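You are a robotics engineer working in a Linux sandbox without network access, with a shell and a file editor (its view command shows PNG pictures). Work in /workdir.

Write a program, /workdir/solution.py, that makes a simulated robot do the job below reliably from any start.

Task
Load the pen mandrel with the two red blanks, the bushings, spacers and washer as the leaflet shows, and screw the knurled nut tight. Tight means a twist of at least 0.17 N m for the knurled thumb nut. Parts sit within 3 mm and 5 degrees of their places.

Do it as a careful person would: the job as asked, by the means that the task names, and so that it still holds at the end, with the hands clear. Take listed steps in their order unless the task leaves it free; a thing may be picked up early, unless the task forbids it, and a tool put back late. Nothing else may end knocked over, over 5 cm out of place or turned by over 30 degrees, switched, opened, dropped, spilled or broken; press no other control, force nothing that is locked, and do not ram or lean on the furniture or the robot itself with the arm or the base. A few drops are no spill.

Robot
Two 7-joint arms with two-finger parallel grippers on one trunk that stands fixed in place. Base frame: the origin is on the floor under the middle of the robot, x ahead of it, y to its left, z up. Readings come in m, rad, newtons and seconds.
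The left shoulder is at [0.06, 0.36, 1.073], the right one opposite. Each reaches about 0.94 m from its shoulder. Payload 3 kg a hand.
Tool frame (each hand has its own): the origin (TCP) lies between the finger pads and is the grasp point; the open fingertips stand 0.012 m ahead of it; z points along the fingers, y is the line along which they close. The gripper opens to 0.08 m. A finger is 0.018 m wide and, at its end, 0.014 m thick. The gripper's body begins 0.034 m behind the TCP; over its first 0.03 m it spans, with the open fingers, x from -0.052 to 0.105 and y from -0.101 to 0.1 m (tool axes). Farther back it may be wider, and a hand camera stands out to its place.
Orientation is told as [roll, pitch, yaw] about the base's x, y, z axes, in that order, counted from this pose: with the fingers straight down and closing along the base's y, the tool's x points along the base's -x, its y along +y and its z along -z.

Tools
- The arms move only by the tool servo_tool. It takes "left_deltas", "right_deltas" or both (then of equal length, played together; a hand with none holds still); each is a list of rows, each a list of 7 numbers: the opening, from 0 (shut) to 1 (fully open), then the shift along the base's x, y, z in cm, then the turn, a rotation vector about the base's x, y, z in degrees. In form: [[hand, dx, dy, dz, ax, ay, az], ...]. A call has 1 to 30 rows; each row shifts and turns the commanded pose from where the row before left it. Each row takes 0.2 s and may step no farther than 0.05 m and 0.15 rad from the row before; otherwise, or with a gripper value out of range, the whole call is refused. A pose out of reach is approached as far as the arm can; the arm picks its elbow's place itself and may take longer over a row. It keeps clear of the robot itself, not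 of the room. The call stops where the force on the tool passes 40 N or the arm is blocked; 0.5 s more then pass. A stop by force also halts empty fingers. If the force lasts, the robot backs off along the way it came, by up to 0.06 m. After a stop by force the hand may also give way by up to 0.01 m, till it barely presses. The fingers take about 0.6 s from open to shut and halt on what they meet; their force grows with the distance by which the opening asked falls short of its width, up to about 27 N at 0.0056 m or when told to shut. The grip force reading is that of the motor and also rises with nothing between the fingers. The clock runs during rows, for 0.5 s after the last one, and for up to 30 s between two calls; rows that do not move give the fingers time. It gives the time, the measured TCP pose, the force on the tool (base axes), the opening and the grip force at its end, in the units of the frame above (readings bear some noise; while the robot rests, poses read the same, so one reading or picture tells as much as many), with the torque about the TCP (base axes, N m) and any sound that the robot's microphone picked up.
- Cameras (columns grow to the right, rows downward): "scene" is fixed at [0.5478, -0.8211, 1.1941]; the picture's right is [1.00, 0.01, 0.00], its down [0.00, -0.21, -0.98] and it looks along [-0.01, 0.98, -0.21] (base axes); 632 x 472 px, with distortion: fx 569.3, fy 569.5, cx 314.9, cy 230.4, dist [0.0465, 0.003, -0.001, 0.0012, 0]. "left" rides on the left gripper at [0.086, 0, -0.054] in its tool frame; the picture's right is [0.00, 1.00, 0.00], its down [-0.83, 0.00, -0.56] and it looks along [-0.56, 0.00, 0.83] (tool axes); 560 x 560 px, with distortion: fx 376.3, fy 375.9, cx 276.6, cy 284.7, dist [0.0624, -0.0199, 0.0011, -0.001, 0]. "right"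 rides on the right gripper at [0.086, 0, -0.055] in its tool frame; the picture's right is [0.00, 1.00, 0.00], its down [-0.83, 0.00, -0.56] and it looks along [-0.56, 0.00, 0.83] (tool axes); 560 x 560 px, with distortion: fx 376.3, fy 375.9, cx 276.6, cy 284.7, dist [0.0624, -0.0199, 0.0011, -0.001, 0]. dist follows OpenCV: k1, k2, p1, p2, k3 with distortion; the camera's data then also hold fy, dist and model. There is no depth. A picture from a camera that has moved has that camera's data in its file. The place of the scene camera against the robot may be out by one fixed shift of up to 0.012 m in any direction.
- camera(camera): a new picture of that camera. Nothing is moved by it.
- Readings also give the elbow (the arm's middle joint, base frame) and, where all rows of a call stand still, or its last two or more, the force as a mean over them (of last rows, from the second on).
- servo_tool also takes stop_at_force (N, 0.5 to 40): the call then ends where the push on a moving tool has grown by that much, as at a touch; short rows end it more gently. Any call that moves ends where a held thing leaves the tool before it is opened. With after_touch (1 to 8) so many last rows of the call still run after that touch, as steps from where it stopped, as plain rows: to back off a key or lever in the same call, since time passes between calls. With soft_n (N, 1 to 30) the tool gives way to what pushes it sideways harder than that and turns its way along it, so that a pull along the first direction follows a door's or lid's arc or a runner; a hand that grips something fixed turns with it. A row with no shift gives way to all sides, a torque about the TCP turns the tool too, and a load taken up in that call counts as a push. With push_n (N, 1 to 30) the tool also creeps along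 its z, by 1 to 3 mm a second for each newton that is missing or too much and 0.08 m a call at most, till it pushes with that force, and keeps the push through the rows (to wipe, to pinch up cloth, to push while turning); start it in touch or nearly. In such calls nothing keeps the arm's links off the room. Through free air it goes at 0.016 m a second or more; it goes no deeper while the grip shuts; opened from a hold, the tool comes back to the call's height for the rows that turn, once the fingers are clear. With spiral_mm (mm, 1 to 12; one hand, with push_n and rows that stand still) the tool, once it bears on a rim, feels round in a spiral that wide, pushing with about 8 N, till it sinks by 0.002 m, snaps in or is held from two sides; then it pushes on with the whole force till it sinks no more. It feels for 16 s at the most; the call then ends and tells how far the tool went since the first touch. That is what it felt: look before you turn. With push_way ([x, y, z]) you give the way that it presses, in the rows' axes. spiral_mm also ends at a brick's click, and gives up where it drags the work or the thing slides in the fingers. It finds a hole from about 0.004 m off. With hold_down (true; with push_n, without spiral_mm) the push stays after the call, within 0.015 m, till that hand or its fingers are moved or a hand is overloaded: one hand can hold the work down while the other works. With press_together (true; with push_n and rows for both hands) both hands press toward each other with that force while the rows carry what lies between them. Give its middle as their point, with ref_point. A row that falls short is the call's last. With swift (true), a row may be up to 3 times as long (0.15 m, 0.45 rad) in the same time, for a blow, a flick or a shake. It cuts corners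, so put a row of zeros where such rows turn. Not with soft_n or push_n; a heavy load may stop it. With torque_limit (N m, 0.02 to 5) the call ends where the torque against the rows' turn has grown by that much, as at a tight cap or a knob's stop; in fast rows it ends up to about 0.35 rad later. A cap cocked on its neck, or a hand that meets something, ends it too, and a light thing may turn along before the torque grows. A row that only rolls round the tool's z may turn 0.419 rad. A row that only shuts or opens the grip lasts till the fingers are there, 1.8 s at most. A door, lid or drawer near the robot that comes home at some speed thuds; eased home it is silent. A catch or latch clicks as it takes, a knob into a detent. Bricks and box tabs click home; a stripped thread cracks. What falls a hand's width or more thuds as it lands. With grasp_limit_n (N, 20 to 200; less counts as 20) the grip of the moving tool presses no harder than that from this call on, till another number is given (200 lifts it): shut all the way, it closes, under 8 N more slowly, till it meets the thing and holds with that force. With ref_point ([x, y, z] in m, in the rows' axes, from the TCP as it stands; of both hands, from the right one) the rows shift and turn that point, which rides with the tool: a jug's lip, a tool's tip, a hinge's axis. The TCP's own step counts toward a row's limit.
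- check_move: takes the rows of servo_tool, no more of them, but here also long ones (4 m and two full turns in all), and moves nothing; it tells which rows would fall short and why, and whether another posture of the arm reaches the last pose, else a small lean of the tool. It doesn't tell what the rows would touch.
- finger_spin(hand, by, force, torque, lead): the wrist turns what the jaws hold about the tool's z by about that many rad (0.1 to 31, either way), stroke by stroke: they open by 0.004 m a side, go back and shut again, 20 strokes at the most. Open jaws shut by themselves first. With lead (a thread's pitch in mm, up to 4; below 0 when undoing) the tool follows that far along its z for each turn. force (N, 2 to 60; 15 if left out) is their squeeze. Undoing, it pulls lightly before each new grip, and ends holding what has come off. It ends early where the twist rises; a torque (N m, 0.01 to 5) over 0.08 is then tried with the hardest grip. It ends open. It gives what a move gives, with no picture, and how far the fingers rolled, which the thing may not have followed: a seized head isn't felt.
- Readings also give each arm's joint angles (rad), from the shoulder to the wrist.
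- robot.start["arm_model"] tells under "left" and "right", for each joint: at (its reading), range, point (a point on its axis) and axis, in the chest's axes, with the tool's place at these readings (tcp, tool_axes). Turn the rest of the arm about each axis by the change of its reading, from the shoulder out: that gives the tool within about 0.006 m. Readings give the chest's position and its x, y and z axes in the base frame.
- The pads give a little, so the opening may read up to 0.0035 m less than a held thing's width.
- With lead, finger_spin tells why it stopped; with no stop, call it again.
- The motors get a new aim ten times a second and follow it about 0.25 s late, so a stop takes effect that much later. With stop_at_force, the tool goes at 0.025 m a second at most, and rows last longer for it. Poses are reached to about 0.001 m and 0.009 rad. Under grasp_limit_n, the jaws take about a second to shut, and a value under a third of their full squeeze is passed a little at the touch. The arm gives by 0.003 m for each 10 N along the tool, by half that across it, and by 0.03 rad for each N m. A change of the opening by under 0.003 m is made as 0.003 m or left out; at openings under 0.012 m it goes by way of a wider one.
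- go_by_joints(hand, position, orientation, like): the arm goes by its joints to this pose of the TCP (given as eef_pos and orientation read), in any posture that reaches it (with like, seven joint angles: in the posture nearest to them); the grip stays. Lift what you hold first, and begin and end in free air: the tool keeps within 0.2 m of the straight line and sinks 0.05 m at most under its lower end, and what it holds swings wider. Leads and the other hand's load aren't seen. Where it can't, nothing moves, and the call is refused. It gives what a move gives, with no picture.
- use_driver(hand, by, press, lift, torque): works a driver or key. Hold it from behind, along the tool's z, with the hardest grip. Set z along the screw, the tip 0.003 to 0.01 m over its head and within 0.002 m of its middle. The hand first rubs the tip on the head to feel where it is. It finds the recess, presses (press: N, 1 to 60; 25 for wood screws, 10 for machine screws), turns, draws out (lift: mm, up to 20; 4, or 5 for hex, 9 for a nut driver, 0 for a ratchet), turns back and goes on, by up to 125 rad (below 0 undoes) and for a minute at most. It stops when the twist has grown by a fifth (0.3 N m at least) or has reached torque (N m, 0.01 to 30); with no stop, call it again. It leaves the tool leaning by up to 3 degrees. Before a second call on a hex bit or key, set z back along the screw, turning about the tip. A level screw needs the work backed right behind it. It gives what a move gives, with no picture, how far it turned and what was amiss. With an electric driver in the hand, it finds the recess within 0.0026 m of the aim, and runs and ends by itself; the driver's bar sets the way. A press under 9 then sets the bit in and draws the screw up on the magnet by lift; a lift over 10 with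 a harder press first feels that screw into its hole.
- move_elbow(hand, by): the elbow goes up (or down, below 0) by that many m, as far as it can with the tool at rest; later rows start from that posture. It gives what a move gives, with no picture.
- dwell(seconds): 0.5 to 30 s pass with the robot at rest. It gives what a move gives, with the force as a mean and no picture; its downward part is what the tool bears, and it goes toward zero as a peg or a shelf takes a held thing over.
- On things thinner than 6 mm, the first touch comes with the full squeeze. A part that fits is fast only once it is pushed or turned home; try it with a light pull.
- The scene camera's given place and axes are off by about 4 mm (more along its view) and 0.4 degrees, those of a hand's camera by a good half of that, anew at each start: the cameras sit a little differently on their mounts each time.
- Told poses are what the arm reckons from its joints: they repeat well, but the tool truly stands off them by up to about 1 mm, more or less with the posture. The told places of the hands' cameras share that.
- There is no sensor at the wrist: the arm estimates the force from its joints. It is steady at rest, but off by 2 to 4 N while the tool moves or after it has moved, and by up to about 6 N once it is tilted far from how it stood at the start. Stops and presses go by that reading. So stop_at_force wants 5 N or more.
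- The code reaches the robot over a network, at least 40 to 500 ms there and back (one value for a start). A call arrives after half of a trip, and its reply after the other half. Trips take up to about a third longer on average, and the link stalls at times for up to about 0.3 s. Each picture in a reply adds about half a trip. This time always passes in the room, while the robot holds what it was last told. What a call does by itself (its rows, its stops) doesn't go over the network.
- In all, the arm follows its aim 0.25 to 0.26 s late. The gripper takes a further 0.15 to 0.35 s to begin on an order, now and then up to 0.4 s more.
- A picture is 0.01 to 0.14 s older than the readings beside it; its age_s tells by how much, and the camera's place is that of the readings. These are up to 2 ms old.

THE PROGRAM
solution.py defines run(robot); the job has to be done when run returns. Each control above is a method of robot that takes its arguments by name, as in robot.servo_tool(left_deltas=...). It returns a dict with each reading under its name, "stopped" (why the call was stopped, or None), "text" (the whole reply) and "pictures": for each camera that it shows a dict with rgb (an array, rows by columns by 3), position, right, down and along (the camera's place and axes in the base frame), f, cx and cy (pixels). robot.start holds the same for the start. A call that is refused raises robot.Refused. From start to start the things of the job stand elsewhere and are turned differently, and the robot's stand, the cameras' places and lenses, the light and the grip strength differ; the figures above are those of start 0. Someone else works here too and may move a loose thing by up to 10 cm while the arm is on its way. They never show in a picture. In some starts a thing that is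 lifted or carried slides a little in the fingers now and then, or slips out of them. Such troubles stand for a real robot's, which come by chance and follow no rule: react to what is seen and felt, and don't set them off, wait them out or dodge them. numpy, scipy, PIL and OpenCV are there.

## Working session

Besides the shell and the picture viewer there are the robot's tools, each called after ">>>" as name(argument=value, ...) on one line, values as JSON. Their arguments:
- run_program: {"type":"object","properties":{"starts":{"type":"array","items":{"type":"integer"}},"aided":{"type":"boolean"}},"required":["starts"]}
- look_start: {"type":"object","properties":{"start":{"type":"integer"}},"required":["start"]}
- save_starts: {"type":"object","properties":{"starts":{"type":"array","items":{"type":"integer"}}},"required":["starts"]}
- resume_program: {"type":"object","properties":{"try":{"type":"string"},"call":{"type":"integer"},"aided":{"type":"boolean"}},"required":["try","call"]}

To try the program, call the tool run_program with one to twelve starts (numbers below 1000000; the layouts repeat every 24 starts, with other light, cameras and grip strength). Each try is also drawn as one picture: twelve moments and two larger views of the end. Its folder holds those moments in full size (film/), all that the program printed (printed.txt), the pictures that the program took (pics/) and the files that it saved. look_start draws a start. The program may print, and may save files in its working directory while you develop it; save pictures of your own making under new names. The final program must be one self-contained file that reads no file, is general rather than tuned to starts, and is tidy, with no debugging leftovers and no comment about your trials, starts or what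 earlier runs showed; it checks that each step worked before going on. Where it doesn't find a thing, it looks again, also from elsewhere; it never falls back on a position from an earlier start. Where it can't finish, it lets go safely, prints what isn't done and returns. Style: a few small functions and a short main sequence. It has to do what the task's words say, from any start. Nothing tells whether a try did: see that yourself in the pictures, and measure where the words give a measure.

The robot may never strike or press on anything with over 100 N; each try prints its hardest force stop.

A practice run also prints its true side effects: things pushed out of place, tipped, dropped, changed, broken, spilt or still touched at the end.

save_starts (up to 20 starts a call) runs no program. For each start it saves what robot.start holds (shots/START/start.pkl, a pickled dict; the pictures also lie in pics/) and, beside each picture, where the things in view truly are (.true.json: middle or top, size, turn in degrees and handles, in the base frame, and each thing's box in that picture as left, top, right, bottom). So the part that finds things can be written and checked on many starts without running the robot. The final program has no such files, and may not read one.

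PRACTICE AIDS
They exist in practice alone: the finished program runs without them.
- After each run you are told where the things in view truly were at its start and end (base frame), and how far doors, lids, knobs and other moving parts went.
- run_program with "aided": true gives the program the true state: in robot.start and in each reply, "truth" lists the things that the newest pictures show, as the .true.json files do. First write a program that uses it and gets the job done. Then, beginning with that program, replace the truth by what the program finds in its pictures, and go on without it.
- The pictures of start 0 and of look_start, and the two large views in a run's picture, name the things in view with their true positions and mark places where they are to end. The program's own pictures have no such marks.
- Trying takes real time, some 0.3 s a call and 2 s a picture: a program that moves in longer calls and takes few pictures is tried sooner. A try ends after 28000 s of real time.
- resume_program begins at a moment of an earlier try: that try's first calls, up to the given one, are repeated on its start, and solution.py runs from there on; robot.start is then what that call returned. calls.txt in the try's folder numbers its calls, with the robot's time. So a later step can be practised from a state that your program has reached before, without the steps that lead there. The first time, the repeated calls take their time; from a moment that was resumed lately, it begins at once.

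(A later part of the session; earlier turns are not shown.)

```bash
cd /workdir && ls . dev runs && cat dev/build.sh && cat dev/p1.py
```

```text
.:
__pycache__
dev
pics
runs
shots
solution.py
start0
tmp

dev:
base.py
build.sh
debug.py
mont.py
p1.py
p2.py
p3.py
p4.py
p5.py
sol.py
t_parts.py
t_plan.py
util.py

runs:
002_start0
003_start0
004_start0
005_start0
006_start0
006_start1
006_start10
006_start11
006_start2
006_start3
006_start4
006_start5
006_start6
006_start7
006_start8
006_start9
007_start3
007_start6
#!/bin/bash
# build.sh [debug [skip]] [extra file]
cd /workdir; cat dev/p1.py dev/p2.py dev/p3.py dev/p4.py dev/p5.py dev/p6.py 2>/dev/null > dev/sol.py; cp dev/sol.py solution.py
if [ "$1" = debug ]; then cat dev/debug.py >> solution.py; [ "$2" = skip ] && echo "SKIP_SPIN = True" >> solution.py || echo "SKIP_SPIN = False" >> solution.py; [ -n "$3" ] && cat $3 >> solution.py; fi
python3 -m py_compile solution.py && wc -l solution.py
"""Load the pen mandrel in the leaflet's order and screw the thumb nut tight."""
import itertools
from collections import namedtuple
from functools import cached_property

import cv2
import numpy as np
from scipy.spatial.transform import Rotation

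Kind = namedtuple("Kind", "name colour width length")
SPACER = Kind("black spacer", "black", 0.013, 0.014)
STEEL = Kind("steel bushing", "grey", 0.012, 0.012)
WASHER = Kind("white washer", "white", 0.017, 0.009)
BRASS = Kind("brass bushing", "brass", 0.014, 0.012)
NUT = Kind("thumb nut", "brass", 0.024, 0.016)
LONG = Kind("long blank", "red", 0.020, 0.052)
SHORT = Kind("short blank", "red", 0.020, 0.038)
ORDER = [SPACER, STEEL, LONG, BRASS, SHORT, STEEL, SPACER, WASHER, NUT]
LYING = np.pi / 2

BENCH = 0.80                     # height of the bench top
COLLAR = BENCH + 0.040           # where the first part comes to rest
TIP = BENCH + 0.216              # top of the shaft
BLOCK = (0.070, 0.110, 0.025)    # the mandrel's wooden foot: depth, width, height
LEAFLET = (0.179, 0.420, 0.241)  # the leaflet's leaning face: depth, width, height
UP = np.array([0.0, 0.0, 1.0])

OPEN = 0.08                      # the gripper's full opening
FINGERTIP = 0.012                # how far the fingertips stand ahead of the TCP
UPPER_ARM, FOREARM = 0.3266, 0.3928
TRAVEL = TIP + 0.035             # a TCP this high passes over everything near the mandrel

CELL = 0.002                     # top-down maps of all that the arms can reach
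GRID = np.stack(np.meshgrid(np.arange(0.1, 1.1, CELL), np.arange(-0.65, 0.65, CELL), indexing="ij"), -1)


# ---------------------------------------------------------------- geometry

def turn(axis, angle):
    """Rotation matrices about a base axis, for one angle or an array of them."""
    angle = np.asarray(angle, float)
    return Rotation.from_euler(axis, angle.reshape(-1, 1)).as_matrix().reshape(angle.shape + (3, 3))


def placed(points, origin, yaw):
    """A model's points, set at each of n origins and yaws."""
    flat = points.reshape(-1, 3) @ turn("z", yaw).transpose(0, 2, 1) + origin[:, None]
    return flat.reshape((len(origin),) + points.shape)


def at_height(xy, z):
    return np.concatenate([xy[..., :2], np.full(xy.shape[:-1] + (1,), z)], -1)


def segments(corners, pieces=1):
    """A chain of corners, cut into short segments (n, 2, 3)."""
    corners = np.asarray(corners, float)
    chains = np.linspace(corners[:-1], corners[1:], pieces + 1, axis=1)
    return np.stack([chains[:, :-1], chains[:, 1:]], 2).reshape(-1, 2, 3)


def lattice(*ranges):
    return np.array(list(itertools.product(*ranges)), float)


def best_of(score, tries):
    scores = np.concatenate([score(tries[i:i + 1000]) for i in range(0, len(tries), 1000)])
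    return tries[scores.argmax()], scores.max()


def climb(score, start, steps, halvings=4):
    """Pattern search for the nearest peak of a score that rates many tries at once."""
    pattern = lattice(*[(0, -1, 1) if step else (0,) for step in steps]) * steps
    for _ in range(60):
        best, value = best_of(score, start + pattern)
        if np.array_equal(best, start):
            pattern, halvings = pattern / 2, halvings - 1
            if halvings < 0:
                break
        start = best
    return best, value


def ramp(value, low, high):
    return np.clip((value - low) / (high - low), 0, 1)


# ---------------------------------------------------------------- pictures

def sample(image, uv):
    """Bilinear samples of an image; NaN outside it."""
    flat = uv.reshape(-1, uv.shape[-2], 2).astype(np.float32)
    values = cv2.remap(image, flat, None, cv2.INTER_LINEAR, borderValue=(np.nan,) * 4)
    return values.reshape(uv.shape[:-1] + image.shape[2:])


class View:
    """An undistorted picture with its camera's pose.

    shift (camera axes) corrects the camera's told place; tint is the bench's log colour in this camera.
    """

    def __init__(self, picture, shift=(0, 0, 0), tint=(0, 0, 0)):
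        self.picture, self.tint = picture, np.float32(tint)
        self.lens = np.array([[picture["f"], 0, picture["cx"]],
                              [0, picture.get("fy", picture["f"]), picture["cy"]], [0, 0, 1]])
        left, _, right = np.linalg.svd(np.array([picture[k] for k in ("right", "down", "along")]).T)
        self.axes = left @ right
        self.position = picture["position"] + self.axes @ shift
        maps = cv2.initUndistortRectifyMap(self.lens, np.array(picture.get("dist", np.zeros(5))), None,
                                           self.lens, picture["rgb"].shape[1::-1], cv2.CV_32FC1)
        self.rgb = cv2.remap(picture["rgb"], *maps, cv2.INTER_CUBIC, borderMode=cv2.BORDER_REPLICATE)
        self.blurred = {}

    def project(self, points):
        local = (points - self.position) @ (self.axes @ self.lens.T)
        return local[..., :2] / np.maximum(local[..., 2:], 1e-6)

    def smooth(self, blur):
        if blur not in self.blurred:
            self.blurred[blur] = cv2.GaussianBlur(self.rgb.astype(np.float32) / 255, (0, 0), blur)
        return self.blurred[blur]

    def steps(self, edges, image, pixels):
        """The change of an image across each projected segment."""
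        ends = self.project(edges)
        middle, along = ends.mean(-2), ends[..., 1, :] - ends[..., 0, :]
        across = along[..., ::-1] * (pixels, -pixels) / (np.linalg.norm(along, axis=-1, keepdims=True) + 1e-9)
        return np.nan_to_num(sample(image, middle + across) - sample(image, middle - across))

    def contrast(self, edges, blur):
        return np.sqrt(np.linalg.norm(self.steps(edges, self.smooth(blur), blur), axis=-1))

    def darker_inside(self, edges, blur):
        return np.tanh(6 * self.steps(edges, self.smooth(blur), blur).mean(-1)).mean(-1)

    def against_wood(self, blur):
        """Log red, green and blue, balanced so that the bench would be grey."""
        return (np.log(self.smooth(blur) + 0.02) - self.tint).transpose(2, 0, 1)

    @cached_property
    def woody(self):
        """How much each pixel has the warm hue of wood, from 0 to 1."""
        red, _, blue = self.against_wood(2)
        return ramp(red - blue, -0.19, -0.09)

    @cached_property
    def materials(self):
        """How much each pixel looks like each of the parts' colours, from 0 to 1."""
        r, g, b = self.against_wood(1)
        plain = (np.abs(r - b) < 0.12).astype(np.float32)
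        light = g - (cv2.blur(g * plain, (71, 71)) - 0.0005) / (cv2.blur(plain, (71, 71)) + 0.001)
        red = ramp(r - g - np.maximum(g - b, 0), 0.15, 0.45)
        brass = ramp(g - b, 0.25, 0.5)
        black = ramp(light, -0.65, -0.95) * ramp(r - b, 0.1, -0.05)
        grey = np.maximum(ramp(r - b, -0.08, -0.24), black)
        return dict(red=red, brass=brass, grey=grey, black=black, white=grey * ramp(light, -0.25, 0.0))

    def material(self, colour):
        return self.materials[colour]

    def sees(self, point):
        return np.isfinite(sample(self.without_fingers(self.woody), self.project(point + ring(0.012, 0, 4)))).all()

    def without_fingers(self, image):
        """The image with NaN where the fully open fingers show."""
        image = image.astype(np.float32)
        rows, columns = image.shape[:2]
        image[int(0.66 * rows):, :int(0.29 * columns)] = image[int(0.66 * rows):, int(0.70 * columns):] = np.nan
        image[:12] = np.nan
        return image

    def from_above(self, image, z):
        """One of this view's images laid on the level plane at height z, cell by cell of GRID."""
        plane = np.array([[0, CELL, GRID[0, 0, 0]], [CELL, 0, GRID[0, 0, 1]], [0, 0, z]])
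        plane[:, 2] -= self.position
        flat = cv2.warpPerspective(image, self.lens @ self.axes.T @ plane, GRID.shape[1::-1],
                                   flags=cv2.INTER_LINEAR | cv2.WARP_INVERSE_MAP, borderValue=(np.nan,) * 4)
        flat[GRID @ self.axes[:2, 2] + z * self.axes[2, 2] < self.position @ self.axes[:, 2]] = np.nan
        return flat


def pad_outline(opening):
    """The two dark finger pads' outlines as the hand's camera sees them, in the tool frame."""
    near, far, top, end = 0.00845, -0.00845, -0.0070, 0.0085
    pad = np.concatenate([segments([(near, 0.0005, end), (near, 0.0094, end), (near, 0.0094, top)], 8),
                          segments([(near, 0.008, top), (far, 0.008, top), (far, 0.0005, top)], 8)])
    pad[..., 1] += opening / 2
    return np.concatenate([pad, (pad * (1, -1, 1))[:, ::-1]])


def camera_shift(shots):
    """How far a hand camera sits off its told place, from where it sees its own finger pads."""
    def score(blur):
        return lambda shifts: sum(view.darker_inside(pads - (shifts @ view.axes.T)[:, None, None], blur)
                                  for view, pads in shots) / len(shots)
    across = np.arange(-0.008, 0.0081, 0.001)
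    shift, _ = best_of(score(3), lattice(across, across * 1.25, across[::2] * 1.5))
    shift, _ = climb(score(3), shift, [0.0005] * 3, 1)
    return climb(score(1), shift, [0.0002] * 3)[0]


def wood_tint(views):
    """The log colour of the bench: the warmer of the two kinds of light surface in these views."""
    colours = np.concatenate([view.against_wood(2)[:, ::6, ::6].reshape(3, -1).T for view in views])
    colours = colours[colours[:, 0] > np.percentile(colours[:, 0], 40)]
    warmth = colours[:, 0] - colours[:, 2]
    wood = colours[warmth > np.percentile(warmth, [10, 92]) @ (0.35, 0.65)]
    return np.median(wood - wood.mean(1, keepdims=True), 0)
```

```bash
cd /workdir && cat dev/p2.py dev/p3.py
```

```text
# ---------------------------------------------------------------- the fixed things

def mean_seen(maps, doubt=0.0):
    """Mean over the views that see each cell; doubt counts as that many views that show nothing."""
    total = count = 0
    for one in maps:
        total, count = total + np.nan_to_num(one), count + np.isfinite(one)
    return (total / np.maximum(count + doubt, 1e-6)).astype(np.float32)


def ring(radius, z, count=24):
    angle = np.linspace(0, 2 * np.pi, count + 1)
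    return np.stack([radius * np.cos(angle), radius * np.sin(angle), np.full(count + 1, z)], -1)


def rectangle(depth, width, z):
    return np.array([(1, 1, 2), (-1, 1, 2), (-1, -1, 2), (1, -1, 2), (1, 1, 2)]) * (depth, width, z) / 2


def outline_score(views, edges, blur):
    """Rates tries (x, y, z, yaw) of a rigid outline by the contrast along it."""
    def score(tries):
        world = placed(edges, tries[:, :3], tries[:, 3])
        return sum(view.contrast(world, blur).mean(-1) for view in views) / len(views)
    return score


def find_shaft(views):
    """Where a thin dark upright line stands in all views, or None."""
    def lines(view):
        light = np.log(view.smooth(1).mean(-1) + 0.02)
        thin = view.without_fingers(ramp(cv2.morphologyEx(light, cv2.MORPH_BLACKHAT, np.ones((17, 17))), 0.04, 0.2))
        levels = [view.from_above(thin, z) for z in np.linspace(COLLAR + 0.02, TIP - 0.005, 14)]
        return np.nansum(levels, 0), np.isfinite(levels).sum(0)
    total, count = np.sum([lines(view) for view in views], 0)
    wood = mean_seen(view.from_above(view.without_fingers(view.woody), COLLAR - 0.012) for view in views)
    score = total / (count + 10) * cv2.blur(wood, (30, 30))
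    return GRID.reshape(-1, 2)[score.argmax()] if score.max() > 0.4 else None


def find_leaflet(views, shaft):
    """The middle of the leaflet's lower edge and the heading along which it leans back, or None."""
    depth, width, height = LEAFLET
    woods = [view.without_fingers(2 * view.woody - 1) for view in views]

    def paper_on_wood(margin):
        slope, along = np.array([depth, 0, height]) / np.hypot(depth, height), np.linspace(-0.2, 0.2, 16)
        face = [slope * up + (0, y, 0) for up in (margin, 0.1) for y in along]
        face += [slope * up + (0, y * (width / 2 - margin), 0) for up in (0.01, 0.02, 0.04, 0.06) for y in (-1, 1)]
        beside = [(-margin, y, 0) for y in along]
        beside += [slope * up + (0, y * (width / 2 + margin), 0) for up in (0, 0.01, 0.02, 0.04) for y in (-1, 1)]

        def wood(points, tries):
            world = placed(np.array(points), tries[:, :3], tries[:, 3])
            return mean_seen(sample(image, view.project(world)) for view, image in zip(views, woods)).mean(-1)
        return lambda tries: wood(beside, tries) - wood(face, tries)

    tries = lattice(np.arange(0.03, 0.2, 0.01), np.arange(-0.3, 0.3, 0.015), [BENCH], np.radians(range(-120, 121, 3)))
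    tries[:, :3] = np.einsum("nij,nj->ni", turn("z", tries[:, 3]), tries[:, :3]) + (*shaft, 0)
    pose, fit = best_of(paper_on_wood(0.012), tries)
    for margin in (0.006, 0.002):
        pose, _ = climb(paper_on_wood(margin), pose, (margin, margin, 0, 5 * margin), 1)
    return pose if fit > 1.2 else None


def find_bench(views, shaft, yaw):
    """Each cell's distance inside the wooden top: the rectangle round the shaft that holds most wood."""
    wood = mean_seen(view.from_above(view.without_fingers(2 * view.woody - 1.2), BENCH) for view in views)
    bins = np.arange(0, 0.5, CELL)

    def edge(outward, band):
        gain = np.cumsum(np.histogram(outward[band], bins, weights=wood[band])[0])
        return bins[gain.argmax()] - outward, gain.max()

    def edges(angle):
        ahead, aside = np.moveaxis((GRID - shaft) @ turn("z", angle)[:2, :2], -1, 0)
        front = edge(-ahead, np.hypot(ahead, aside) < 0.3)
        return [front] + [edge(way * aside, np.abs(ahead + 0.02) < 0.05) for way in (-1, 1)]

    best = max((edges(yaw + off) for off in np.radians(range(-12, 13))), key=lambda sides: sides[0][1])
    return np.min([inside for inside, _ in best], 0)


def fit_tip(views, shaft):
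    """The middle of the shaft's chamfered end, from close views, and how well it fits."""
    body = np.concatenate([ring(0.0021, 0), ring(0.0029, -0.0015), ring(0.0029, -0.03)])

    def score(blur):
        edges = [silhouette(body, pose, view, 96) for view in views]
        return lambda tries: sum(view.darker_inside(placed(edge, tries[:, :3], tries[:, 3]), blur)
                                 for view, edge in zip(views, edges)) / len(views)
    pose, near = np.array([*shaft, TIP, 0]), np.arange(-0.005, 0.0051, 0.001)
    pose, _ = best_of(score(3), pose + lattice(near, near, near[2:-2], [0]))
    pose, fit = climb(score(1), pose, (0.0003, 0.0003, 0.0003, 0))
    return pose[:3], fit


def fit_block(views, shaft, yaw):
    """The yaw of the mandrel's foot, given roughly."""
    edges = segments(rectangle(*BLOCK), 16)
    tries = lattice(*zip(shaft), [BENCH], yaw + np.radians(range(-90, 90)))
    pose, _ = best_of(outline_score(views, edges, 2), tries)
    return climb(outline_score(views, edges, 1.5), pose, (0.0005, 0.0005, 0.0005, 0.005), 2)[0][3]


# ---------------------------------------------------------------- the loose parts

class Part(namedtuple("Part", "kind pose lean")):
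    """pose is the middle's x, y, z and the yaw; lean is 0 upright, LYING on its side, pi upside down."""

    def rims(self):
        """The edges round the part from its top down, before the yaw."""
        radius, half = self.kind.width / 2, self.kind.length / 2
        if self.kind.colour == "red":
            rims = [rectangle(2 * radius, 2 * radius, z) for z in (half, -half)]
        elif self.kind is NUT:
            rims = [ring(radius, half), ring(radius, half - 0.0105), ring(0.008, -half)]
        else:
            rims = [ring(radius, half), ring(radius, -half)]
        return np.array(rims) @ turn("y", self.lean).T

    def in_world(self, points):
        return placed(points, self.pose[None, :3], self.pose[3:])[0]

    def outline(self, view):
        """The silhouette in this view, and the rim and bore of the end that faces the camera."""
        rims, tip = self.rims(), turn("y", self.lean)
        sees_top = (view.position - self.pose[:3]) @ turn("z", self.pose[3]) @ tip @ UP > 0
        face = rims[0 if sees_top else -1]
        bore = ring(0.0035, self.kind.length * (0.5 if sees_top else -0.5)) @ tip.T
        mirrors_bench = self.kind is STEEL and not self.lean
        edge = silhouette(face if mirrors_bench else np.concatenate(rims), self.pose, view)
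        return edge, np.concatenate([segments(face, 24 // (len(face) - 1)), segments(bore)])


def resting(kind, xy, yaw, lean, floor):
    part = Part(kind, np.array([*xy, 0, yaw]), lean)
    part.pose[2] = floor - part.rims()[..., 2].min()
    return part


def silhouette(corners, pose, view, count=48):
    """The outline of a convex body as this view sees it, in segments of even length."""
    uv = view.project(placed(corners, pose[None, :3], pose[3:])[0]).astype(np.float32)
    order = cv2.convexHull(uv, returnPoints=False).ravel()
    order = np.append(order, order[0])
    run = np.append(0, np.cumsum(np.linalg.norm(np.diff(uv[order], axis=0), axis=1)))
    return segments(np.stack([np.interp(np.linspace(0, run[-1], count + 1), run, c) for c in corners[order].T], -1))


def part_score(part, views, margin):
    """Rates poses near this one: the part's own colour inside its silhouette only, and contrast along its edges."""
    outlines = [part.outline(view) for view in views]
    shades = [view.material(part.kind.colour) for view in views]

    def score(tries):
        total = 0
        for view, shade, (edge, detail) in zip(views, shades, outlines):
            pixels = max(1.0, margin * view.lens[0, 0] / np.linalg.norm(part.pose[:3] - view.position))
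            edge, detail = (placed(e, tries[:, :3], tries[:, 3]) for e in (edge, detail))
            filled = -np.mean([view.steps(edge, shade, pixels * k).mean(-1) for k in (0.5, 1, 1.5)], 0)
            sharp = view.contrast(edge, 1).mean(-1) + view.contrast(detail, 1).mean(-1)
            total += filled + sharp * (0.3 if margin > 0.001 else 3)
        return total / len(views)
    return score


def fit_part(part, views, search=0.006):
    """The part as it stands in these views near its given place, and how well it fits (1 is good)."""
    turns = 0.1 if part.kind.colour == "red" or part.lean == LYING else 0
    near = np.arange(-search, search + 1e-6, 0.002)
    pose, _ = best_of(part_score(part, views, 0.002), part.pose + lattice(near, near, [0], [0]))
    for margin, step in ((0.002, 0.001), (0.0007, 0.0003)):
        part = part._replace(pose=pose)
        pose, _ = climb(part_score(part, views, margin), pose, (step, step, 0, turns * step * 1000), 2)
    part = part._replace(pose=pose)
    return part, part_score(part, views, 0.0015)(pose[None])[0]


def identify(kinds, xy, floor, views):
    """The best fit among these kinds, standing or lying, for what shows at xy."""
    guesses = []
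    for kind in kinds:
        standing = range(0, 90, 30) if kind.colour == "red" else [0]
        guesses += [resting(kind, xy, yaw, 0, floor) for yaw in np.radians(standing)]
        guesses += [resting(kind, xy, yaw, LYING, floor) for yaw in np.radians(range(0, 360 if kind is NUT else 180, 30))]
        guesses += [resting(kind, xy, 0, np.pi, floor)] * (kind is NUT)
    return max((fit_part(guess, views, 0.004) for guess in guesses), key=lambda fit: fit[1] - 0.08 * bool(fit[0].lean))


def spots(shade, inner, outer, allowed):
    """Cells where a shade fills the inner band of radii and not the outer one, best first."""
    radius = np.hypot(*np.mgrid[-10:11, -10:11]) * CELL
    bands = [((low <= radius) & (radius <= high)).astype(np.float32) for low, high in (inner, outer)]
    score = cv2.filter2D(shade, -1, bands[0] / bands[0].sum() - bands[1] / max(bands[1].sum(), 1))
    while (score * allowed).max() > 0.4:
        xy = GRID.reshape(-1, 2)[(score * allowed).argmax()]
        score[np.linalg.norm(GRID - xy, axis=-1) < 0.012] = 0
        yield xy


def find_parts(views, floor, allowed):
    """All parts that rest at this height within the allowed cells."""
    searches = [((LONG, SHORT), (0, 0.011), (1, 1)), ((NUT,), (0.006, 0.011), (0.016, 0.020)),
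                ((BRASS,), (0, 0.006), (0.011, 0.015)), ((WASHER,), (0.003, 0.008), (0.012, 0.016)),
                ((SPACER,), (0, 0.006), (0.011, 0.015)), ((STEEL,), (0, 0.005), (0.009, 0.013))]
    parts, allowed = [], allowed.copy()
    for kinds, inner, outer in searches:
        shade = mean_seen((view.from_above(view.without_fingers(view.material(kinds[0].colour)), floor + 0.01)
                           for view in views), 0.1)
        for xy in spots(shade * shade if kinds[0] is LONG else shade, inner, outer, allowed):
            point = np.array([*xy, floor + 0.01])
            near = sorted((v for v in views if v.sees(point)), key=lambda v: np.linalg.norm(v.position - point))
            part, fit = identify(kinds, xy, floor, near[:4]) if near else (None, 0)
            if fit > 0.5:
                parts.append((fit, part))
                cells = (part.in_world(part.rims())[..., :2].reshape(-1, 2) - GRID[0, 0]) / CELL
                covered = cv2.fillConvexPoly(np.zeros(allowed.shape, np.uint8),
                                             cv2.convexHull(cells[:, ::-1].round().astype(np.int32)), 1)
                allowed &= cv2.dilate(covered, np.ones((5, 5))) == 0
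    return parts
```

```bash
cd /workdir && cat dev/p4.py
```

```text
# ---------------------------------------------------------------- the arms

class Setback(Exception):
    """A step did not work; it may be tried again."""


def tool_axes(heading, tilt):
    """Fingers down and the camera looking along heading; tilt swings the fingers toward the heading."""
    return turn("z", heading) @ turn("y", np.pi - tilt)


class Arm:
    def __init__(self, robot, side):
        self.robot, self.side = robot, side
        self.shoulder = np.add(robot.start["chest position"], robot.start["arm_model"][side]["point"][0])
        self.inward = 1 if side == "right" else -1
        self.home = np.array([0.42, -0.38 * self.inward, 1.16])
        self.shift, self.tint = np.zeros(3), np.zeros(3)
        self.tip = self.tip_heading = None
        self.read(robot.start)
        self.heading, self.tilt, self.opening = robot.start[side + "_orientation"][2], 0.0, OPEN

    def read(self, reply):
        self.position = np.array(reply[self.side + "_eef_pos"])
        self.axes = Rotation.from_euler("xyz", reply[self.side + "_orientation"]).as_matrix() @ tool_axes(0, 0)
        self.width = reply[self.side + "_gripper_width"]
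        self.stopped = reply["stopped"]
        return reply

    def play(self, steps, **options):
        """Runs rows of shifts (m) and turns (rad); True if nothing stopped them."""
        rows = [[self.opening / OPEN, *(np.repeat([100, 180 / np.pi], 3) * step).tolist()] for step in steps]
        for first in range(0, len(rows), 30):
            self.read(self.robot.servo_tool(**{self.side + "_deltas": rows[first:first + 30]}, **options))
            if self.stopped:
                return False
        return True

    def try_move(self, position, heading=None, tilt=None, step=0.035, **options):
        """A straight move; True if the hand got there unhindered."""
        start = np.array([self.heading, self.tilt])
        end = np.array([self.heading if heading is None else heading, self.tilt if tilt is None else tilt])
        count = int(max(np.linalg.norm(position - self.position) / step, np.linalg.norm(end - start) / 0.11)) + 1
        angles = np.linspace(start, end, count + 1)
        axes = [self.axes] + [tool_axes(*pair) for pair in angles[1:]]
        steps = [np.append((position - self.position) / count, Rotation.from_matrix(b @ a.T).as_rotvec())
                 for a, b in zip(axes, axes[1:])]
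        pieces = int(np.linalg.norm(steps[0][3:]) / 0.14) + 1
        free = self.play([steps[0] / pieces] * pieces + steps[1:] + [np.zeros(6)], **options)
        self.heading, self.tilt = min(angles[::-1], key=lambda pair: np.linalg.norm(tool_axes(*pair) - self.axes))
        return free and np.linalg.norm(position - self.position) < 0.01

    def move(self, *where, **how):
        if not self.try_move(*where, **how):
            raise Setback(f"the {self.side} hand did not get to its aim: {self.stopped or 'out of reach'}")

    def set_opening(self, opening, **options):
        self.opening = opening
        self.play([np.zeros(6)] * 2, **options)

    def look(self):
        return View(self.robot.camera(camera=self.side)["pictures"][self.side], self.shift, self.tint)

    def bearing(self, point):
        return np.arctan2(point[1] - self.shoulder[1], point[0] - self.shoulder[0])

    def headings(self, point, yaw, period):
        """The headings, yaw plus whole periods, that the wrist's range allows at this point."""
        headings = yaw + period * np.arange(-int(10 / period), int(10 / period) + 1)
        twist = np.degrees(headings - self.bearing(point)) * self.inward
        return headings[(-100 < twist) & (twist < 185)]

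    def wrist(self, position, axes):
        """The wrist's middle, and the axes of the forearm: back along it, inward and across."""
        hub = middle = position - 0.207 * axes[:, 2]
        for _ in range(4):
            line = middle - self.shoulder
            span = min(np.linalg.norm(line), UPPER_ARM + FOREARM - 1e-6)
            bend = np.arccos(min(1, (span ** 2 + FOREARM ** 2 - UPPER_ARM ** 2) / (2 * span * FOREARM)))
            dip = bend + 0.21 - np.arcsin(line[2] / np.linalg.norm(line))
            back = -(turn("z", self.bearing(middle)) @ turn("y", dip))[:, 0]
            pin = np.cross(back, axes[:, 2])
            pin *= np.sign(pin @ np.cross(UP, line) or 1) / (np.linalg.norm(pin) + 1e-9)
            middle = hub + 0.088 * np.cross(pin, axes[:, 2])
        return middle, np.stack([back, pin * self.inward, np.cross(back, pin)], 1)

    def spare_reach(self, position, axes):
        return UPPER_ARM + FOREARM - 0.008 - np.linalg.norm(self.wrist(position, axes)[0] - self.shoulder)

    def within_reach(self, position, heading, tilt):
        """The position, drawn toward the shoulder as far as the arm's length demands."""
        while self.spare_reach(position, tool_axes(heading, tilt)) < 0:
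            position = position - 0.004 * turn("z", self.bearing(position))[:, 0]
        return position

    def rise(self, height=TRAVEL):
        """Up and out from among the things on the bench."""
        for z in (min(self.position[2] + 0.06, height), height):
            if self.position[2] < z - 0.004:
                self.move(self.within_reach(at_height(self.position, z), self.heading, self.tilt), step=0.02)

    def travel(self, position, heading, tilt):
        """Over the top of everything to a position that is at least as high."""
        self.rise(min(position[2], TRAVEL + 0.03))
        self.move(self.within_reach(position, heading, tilt), heading, tilt)

    def park(self):
        if np.linalg.norm(self.position - self.home) > 0.02:
            self.travel(self.home, 0.0, 0.0)

    def room(self, position, axes, opening, obstacles):
        """The least gap, beyond a safety margin, from hand and forearm to the bench and the obstacle points."""
        finger = opening / 2 + 0.0145
        hand = [((-0.009, -finger, -0.008), (0.009, finger, FINGERTIP), 0.001),
                ((-0.010, -finger - 0.006, -0.016), (0.010, finger + 0.006, -0.008), 0.001),
                ((-0.011, -finger - 0.012, -0.034), (0.011, finger + 0.012, -0.016), 0.001),
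                ((-0.022, -0.102, -0.060), (0.022, 0.102, -0.034), 0.003),
                ((-0.032, -0.104, -0.160), (0.032, 0.104, -0.060), 0.003),
                ((-0.052, -0.018, -0.092), (0.000, 0.018, -0.044), 0.003),
                ((0.000, -0.018, -0.110), (0.106, 0.018, -0.034), 0.003),
                ((-0.046, -0.046, -0.300), (0.046, 0.046, -0.095), 0.003)]
        forearm = [((-0.052, -0.065, -0.053), (0.052, 0.125, 0.053), 0.008),
                   ((0.000, 0.050, -0.035), (0.300, 0.115, 0.035), 0.008),
                   ((0.130, -0.060, -0.060), (0.400, 0.100, 0.060), 0.008)]
        gaps = []
        for boxes, (origin, frame) in ((hand, (position, axes)), (forearm, self.wrist(position, axes))):
            points = (obstacles - origin) @ frame
            for low, high, margin in boxes:
                middle, half = np.add(high, low) / 2, np.subtract(high, low) / 2
                outside = np.maximum(np.abs(points - middle) - half, 0)
                above_bench = origin[2] + frame[2] @ middle - np.abs(frame[2]) @ half - BENCH
                gaps.append(np.sqrt(np.einsum("ij,ij->i", outside, outside).min()) - margin if above_bench > margin else -1)
        return min(gaps)
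```

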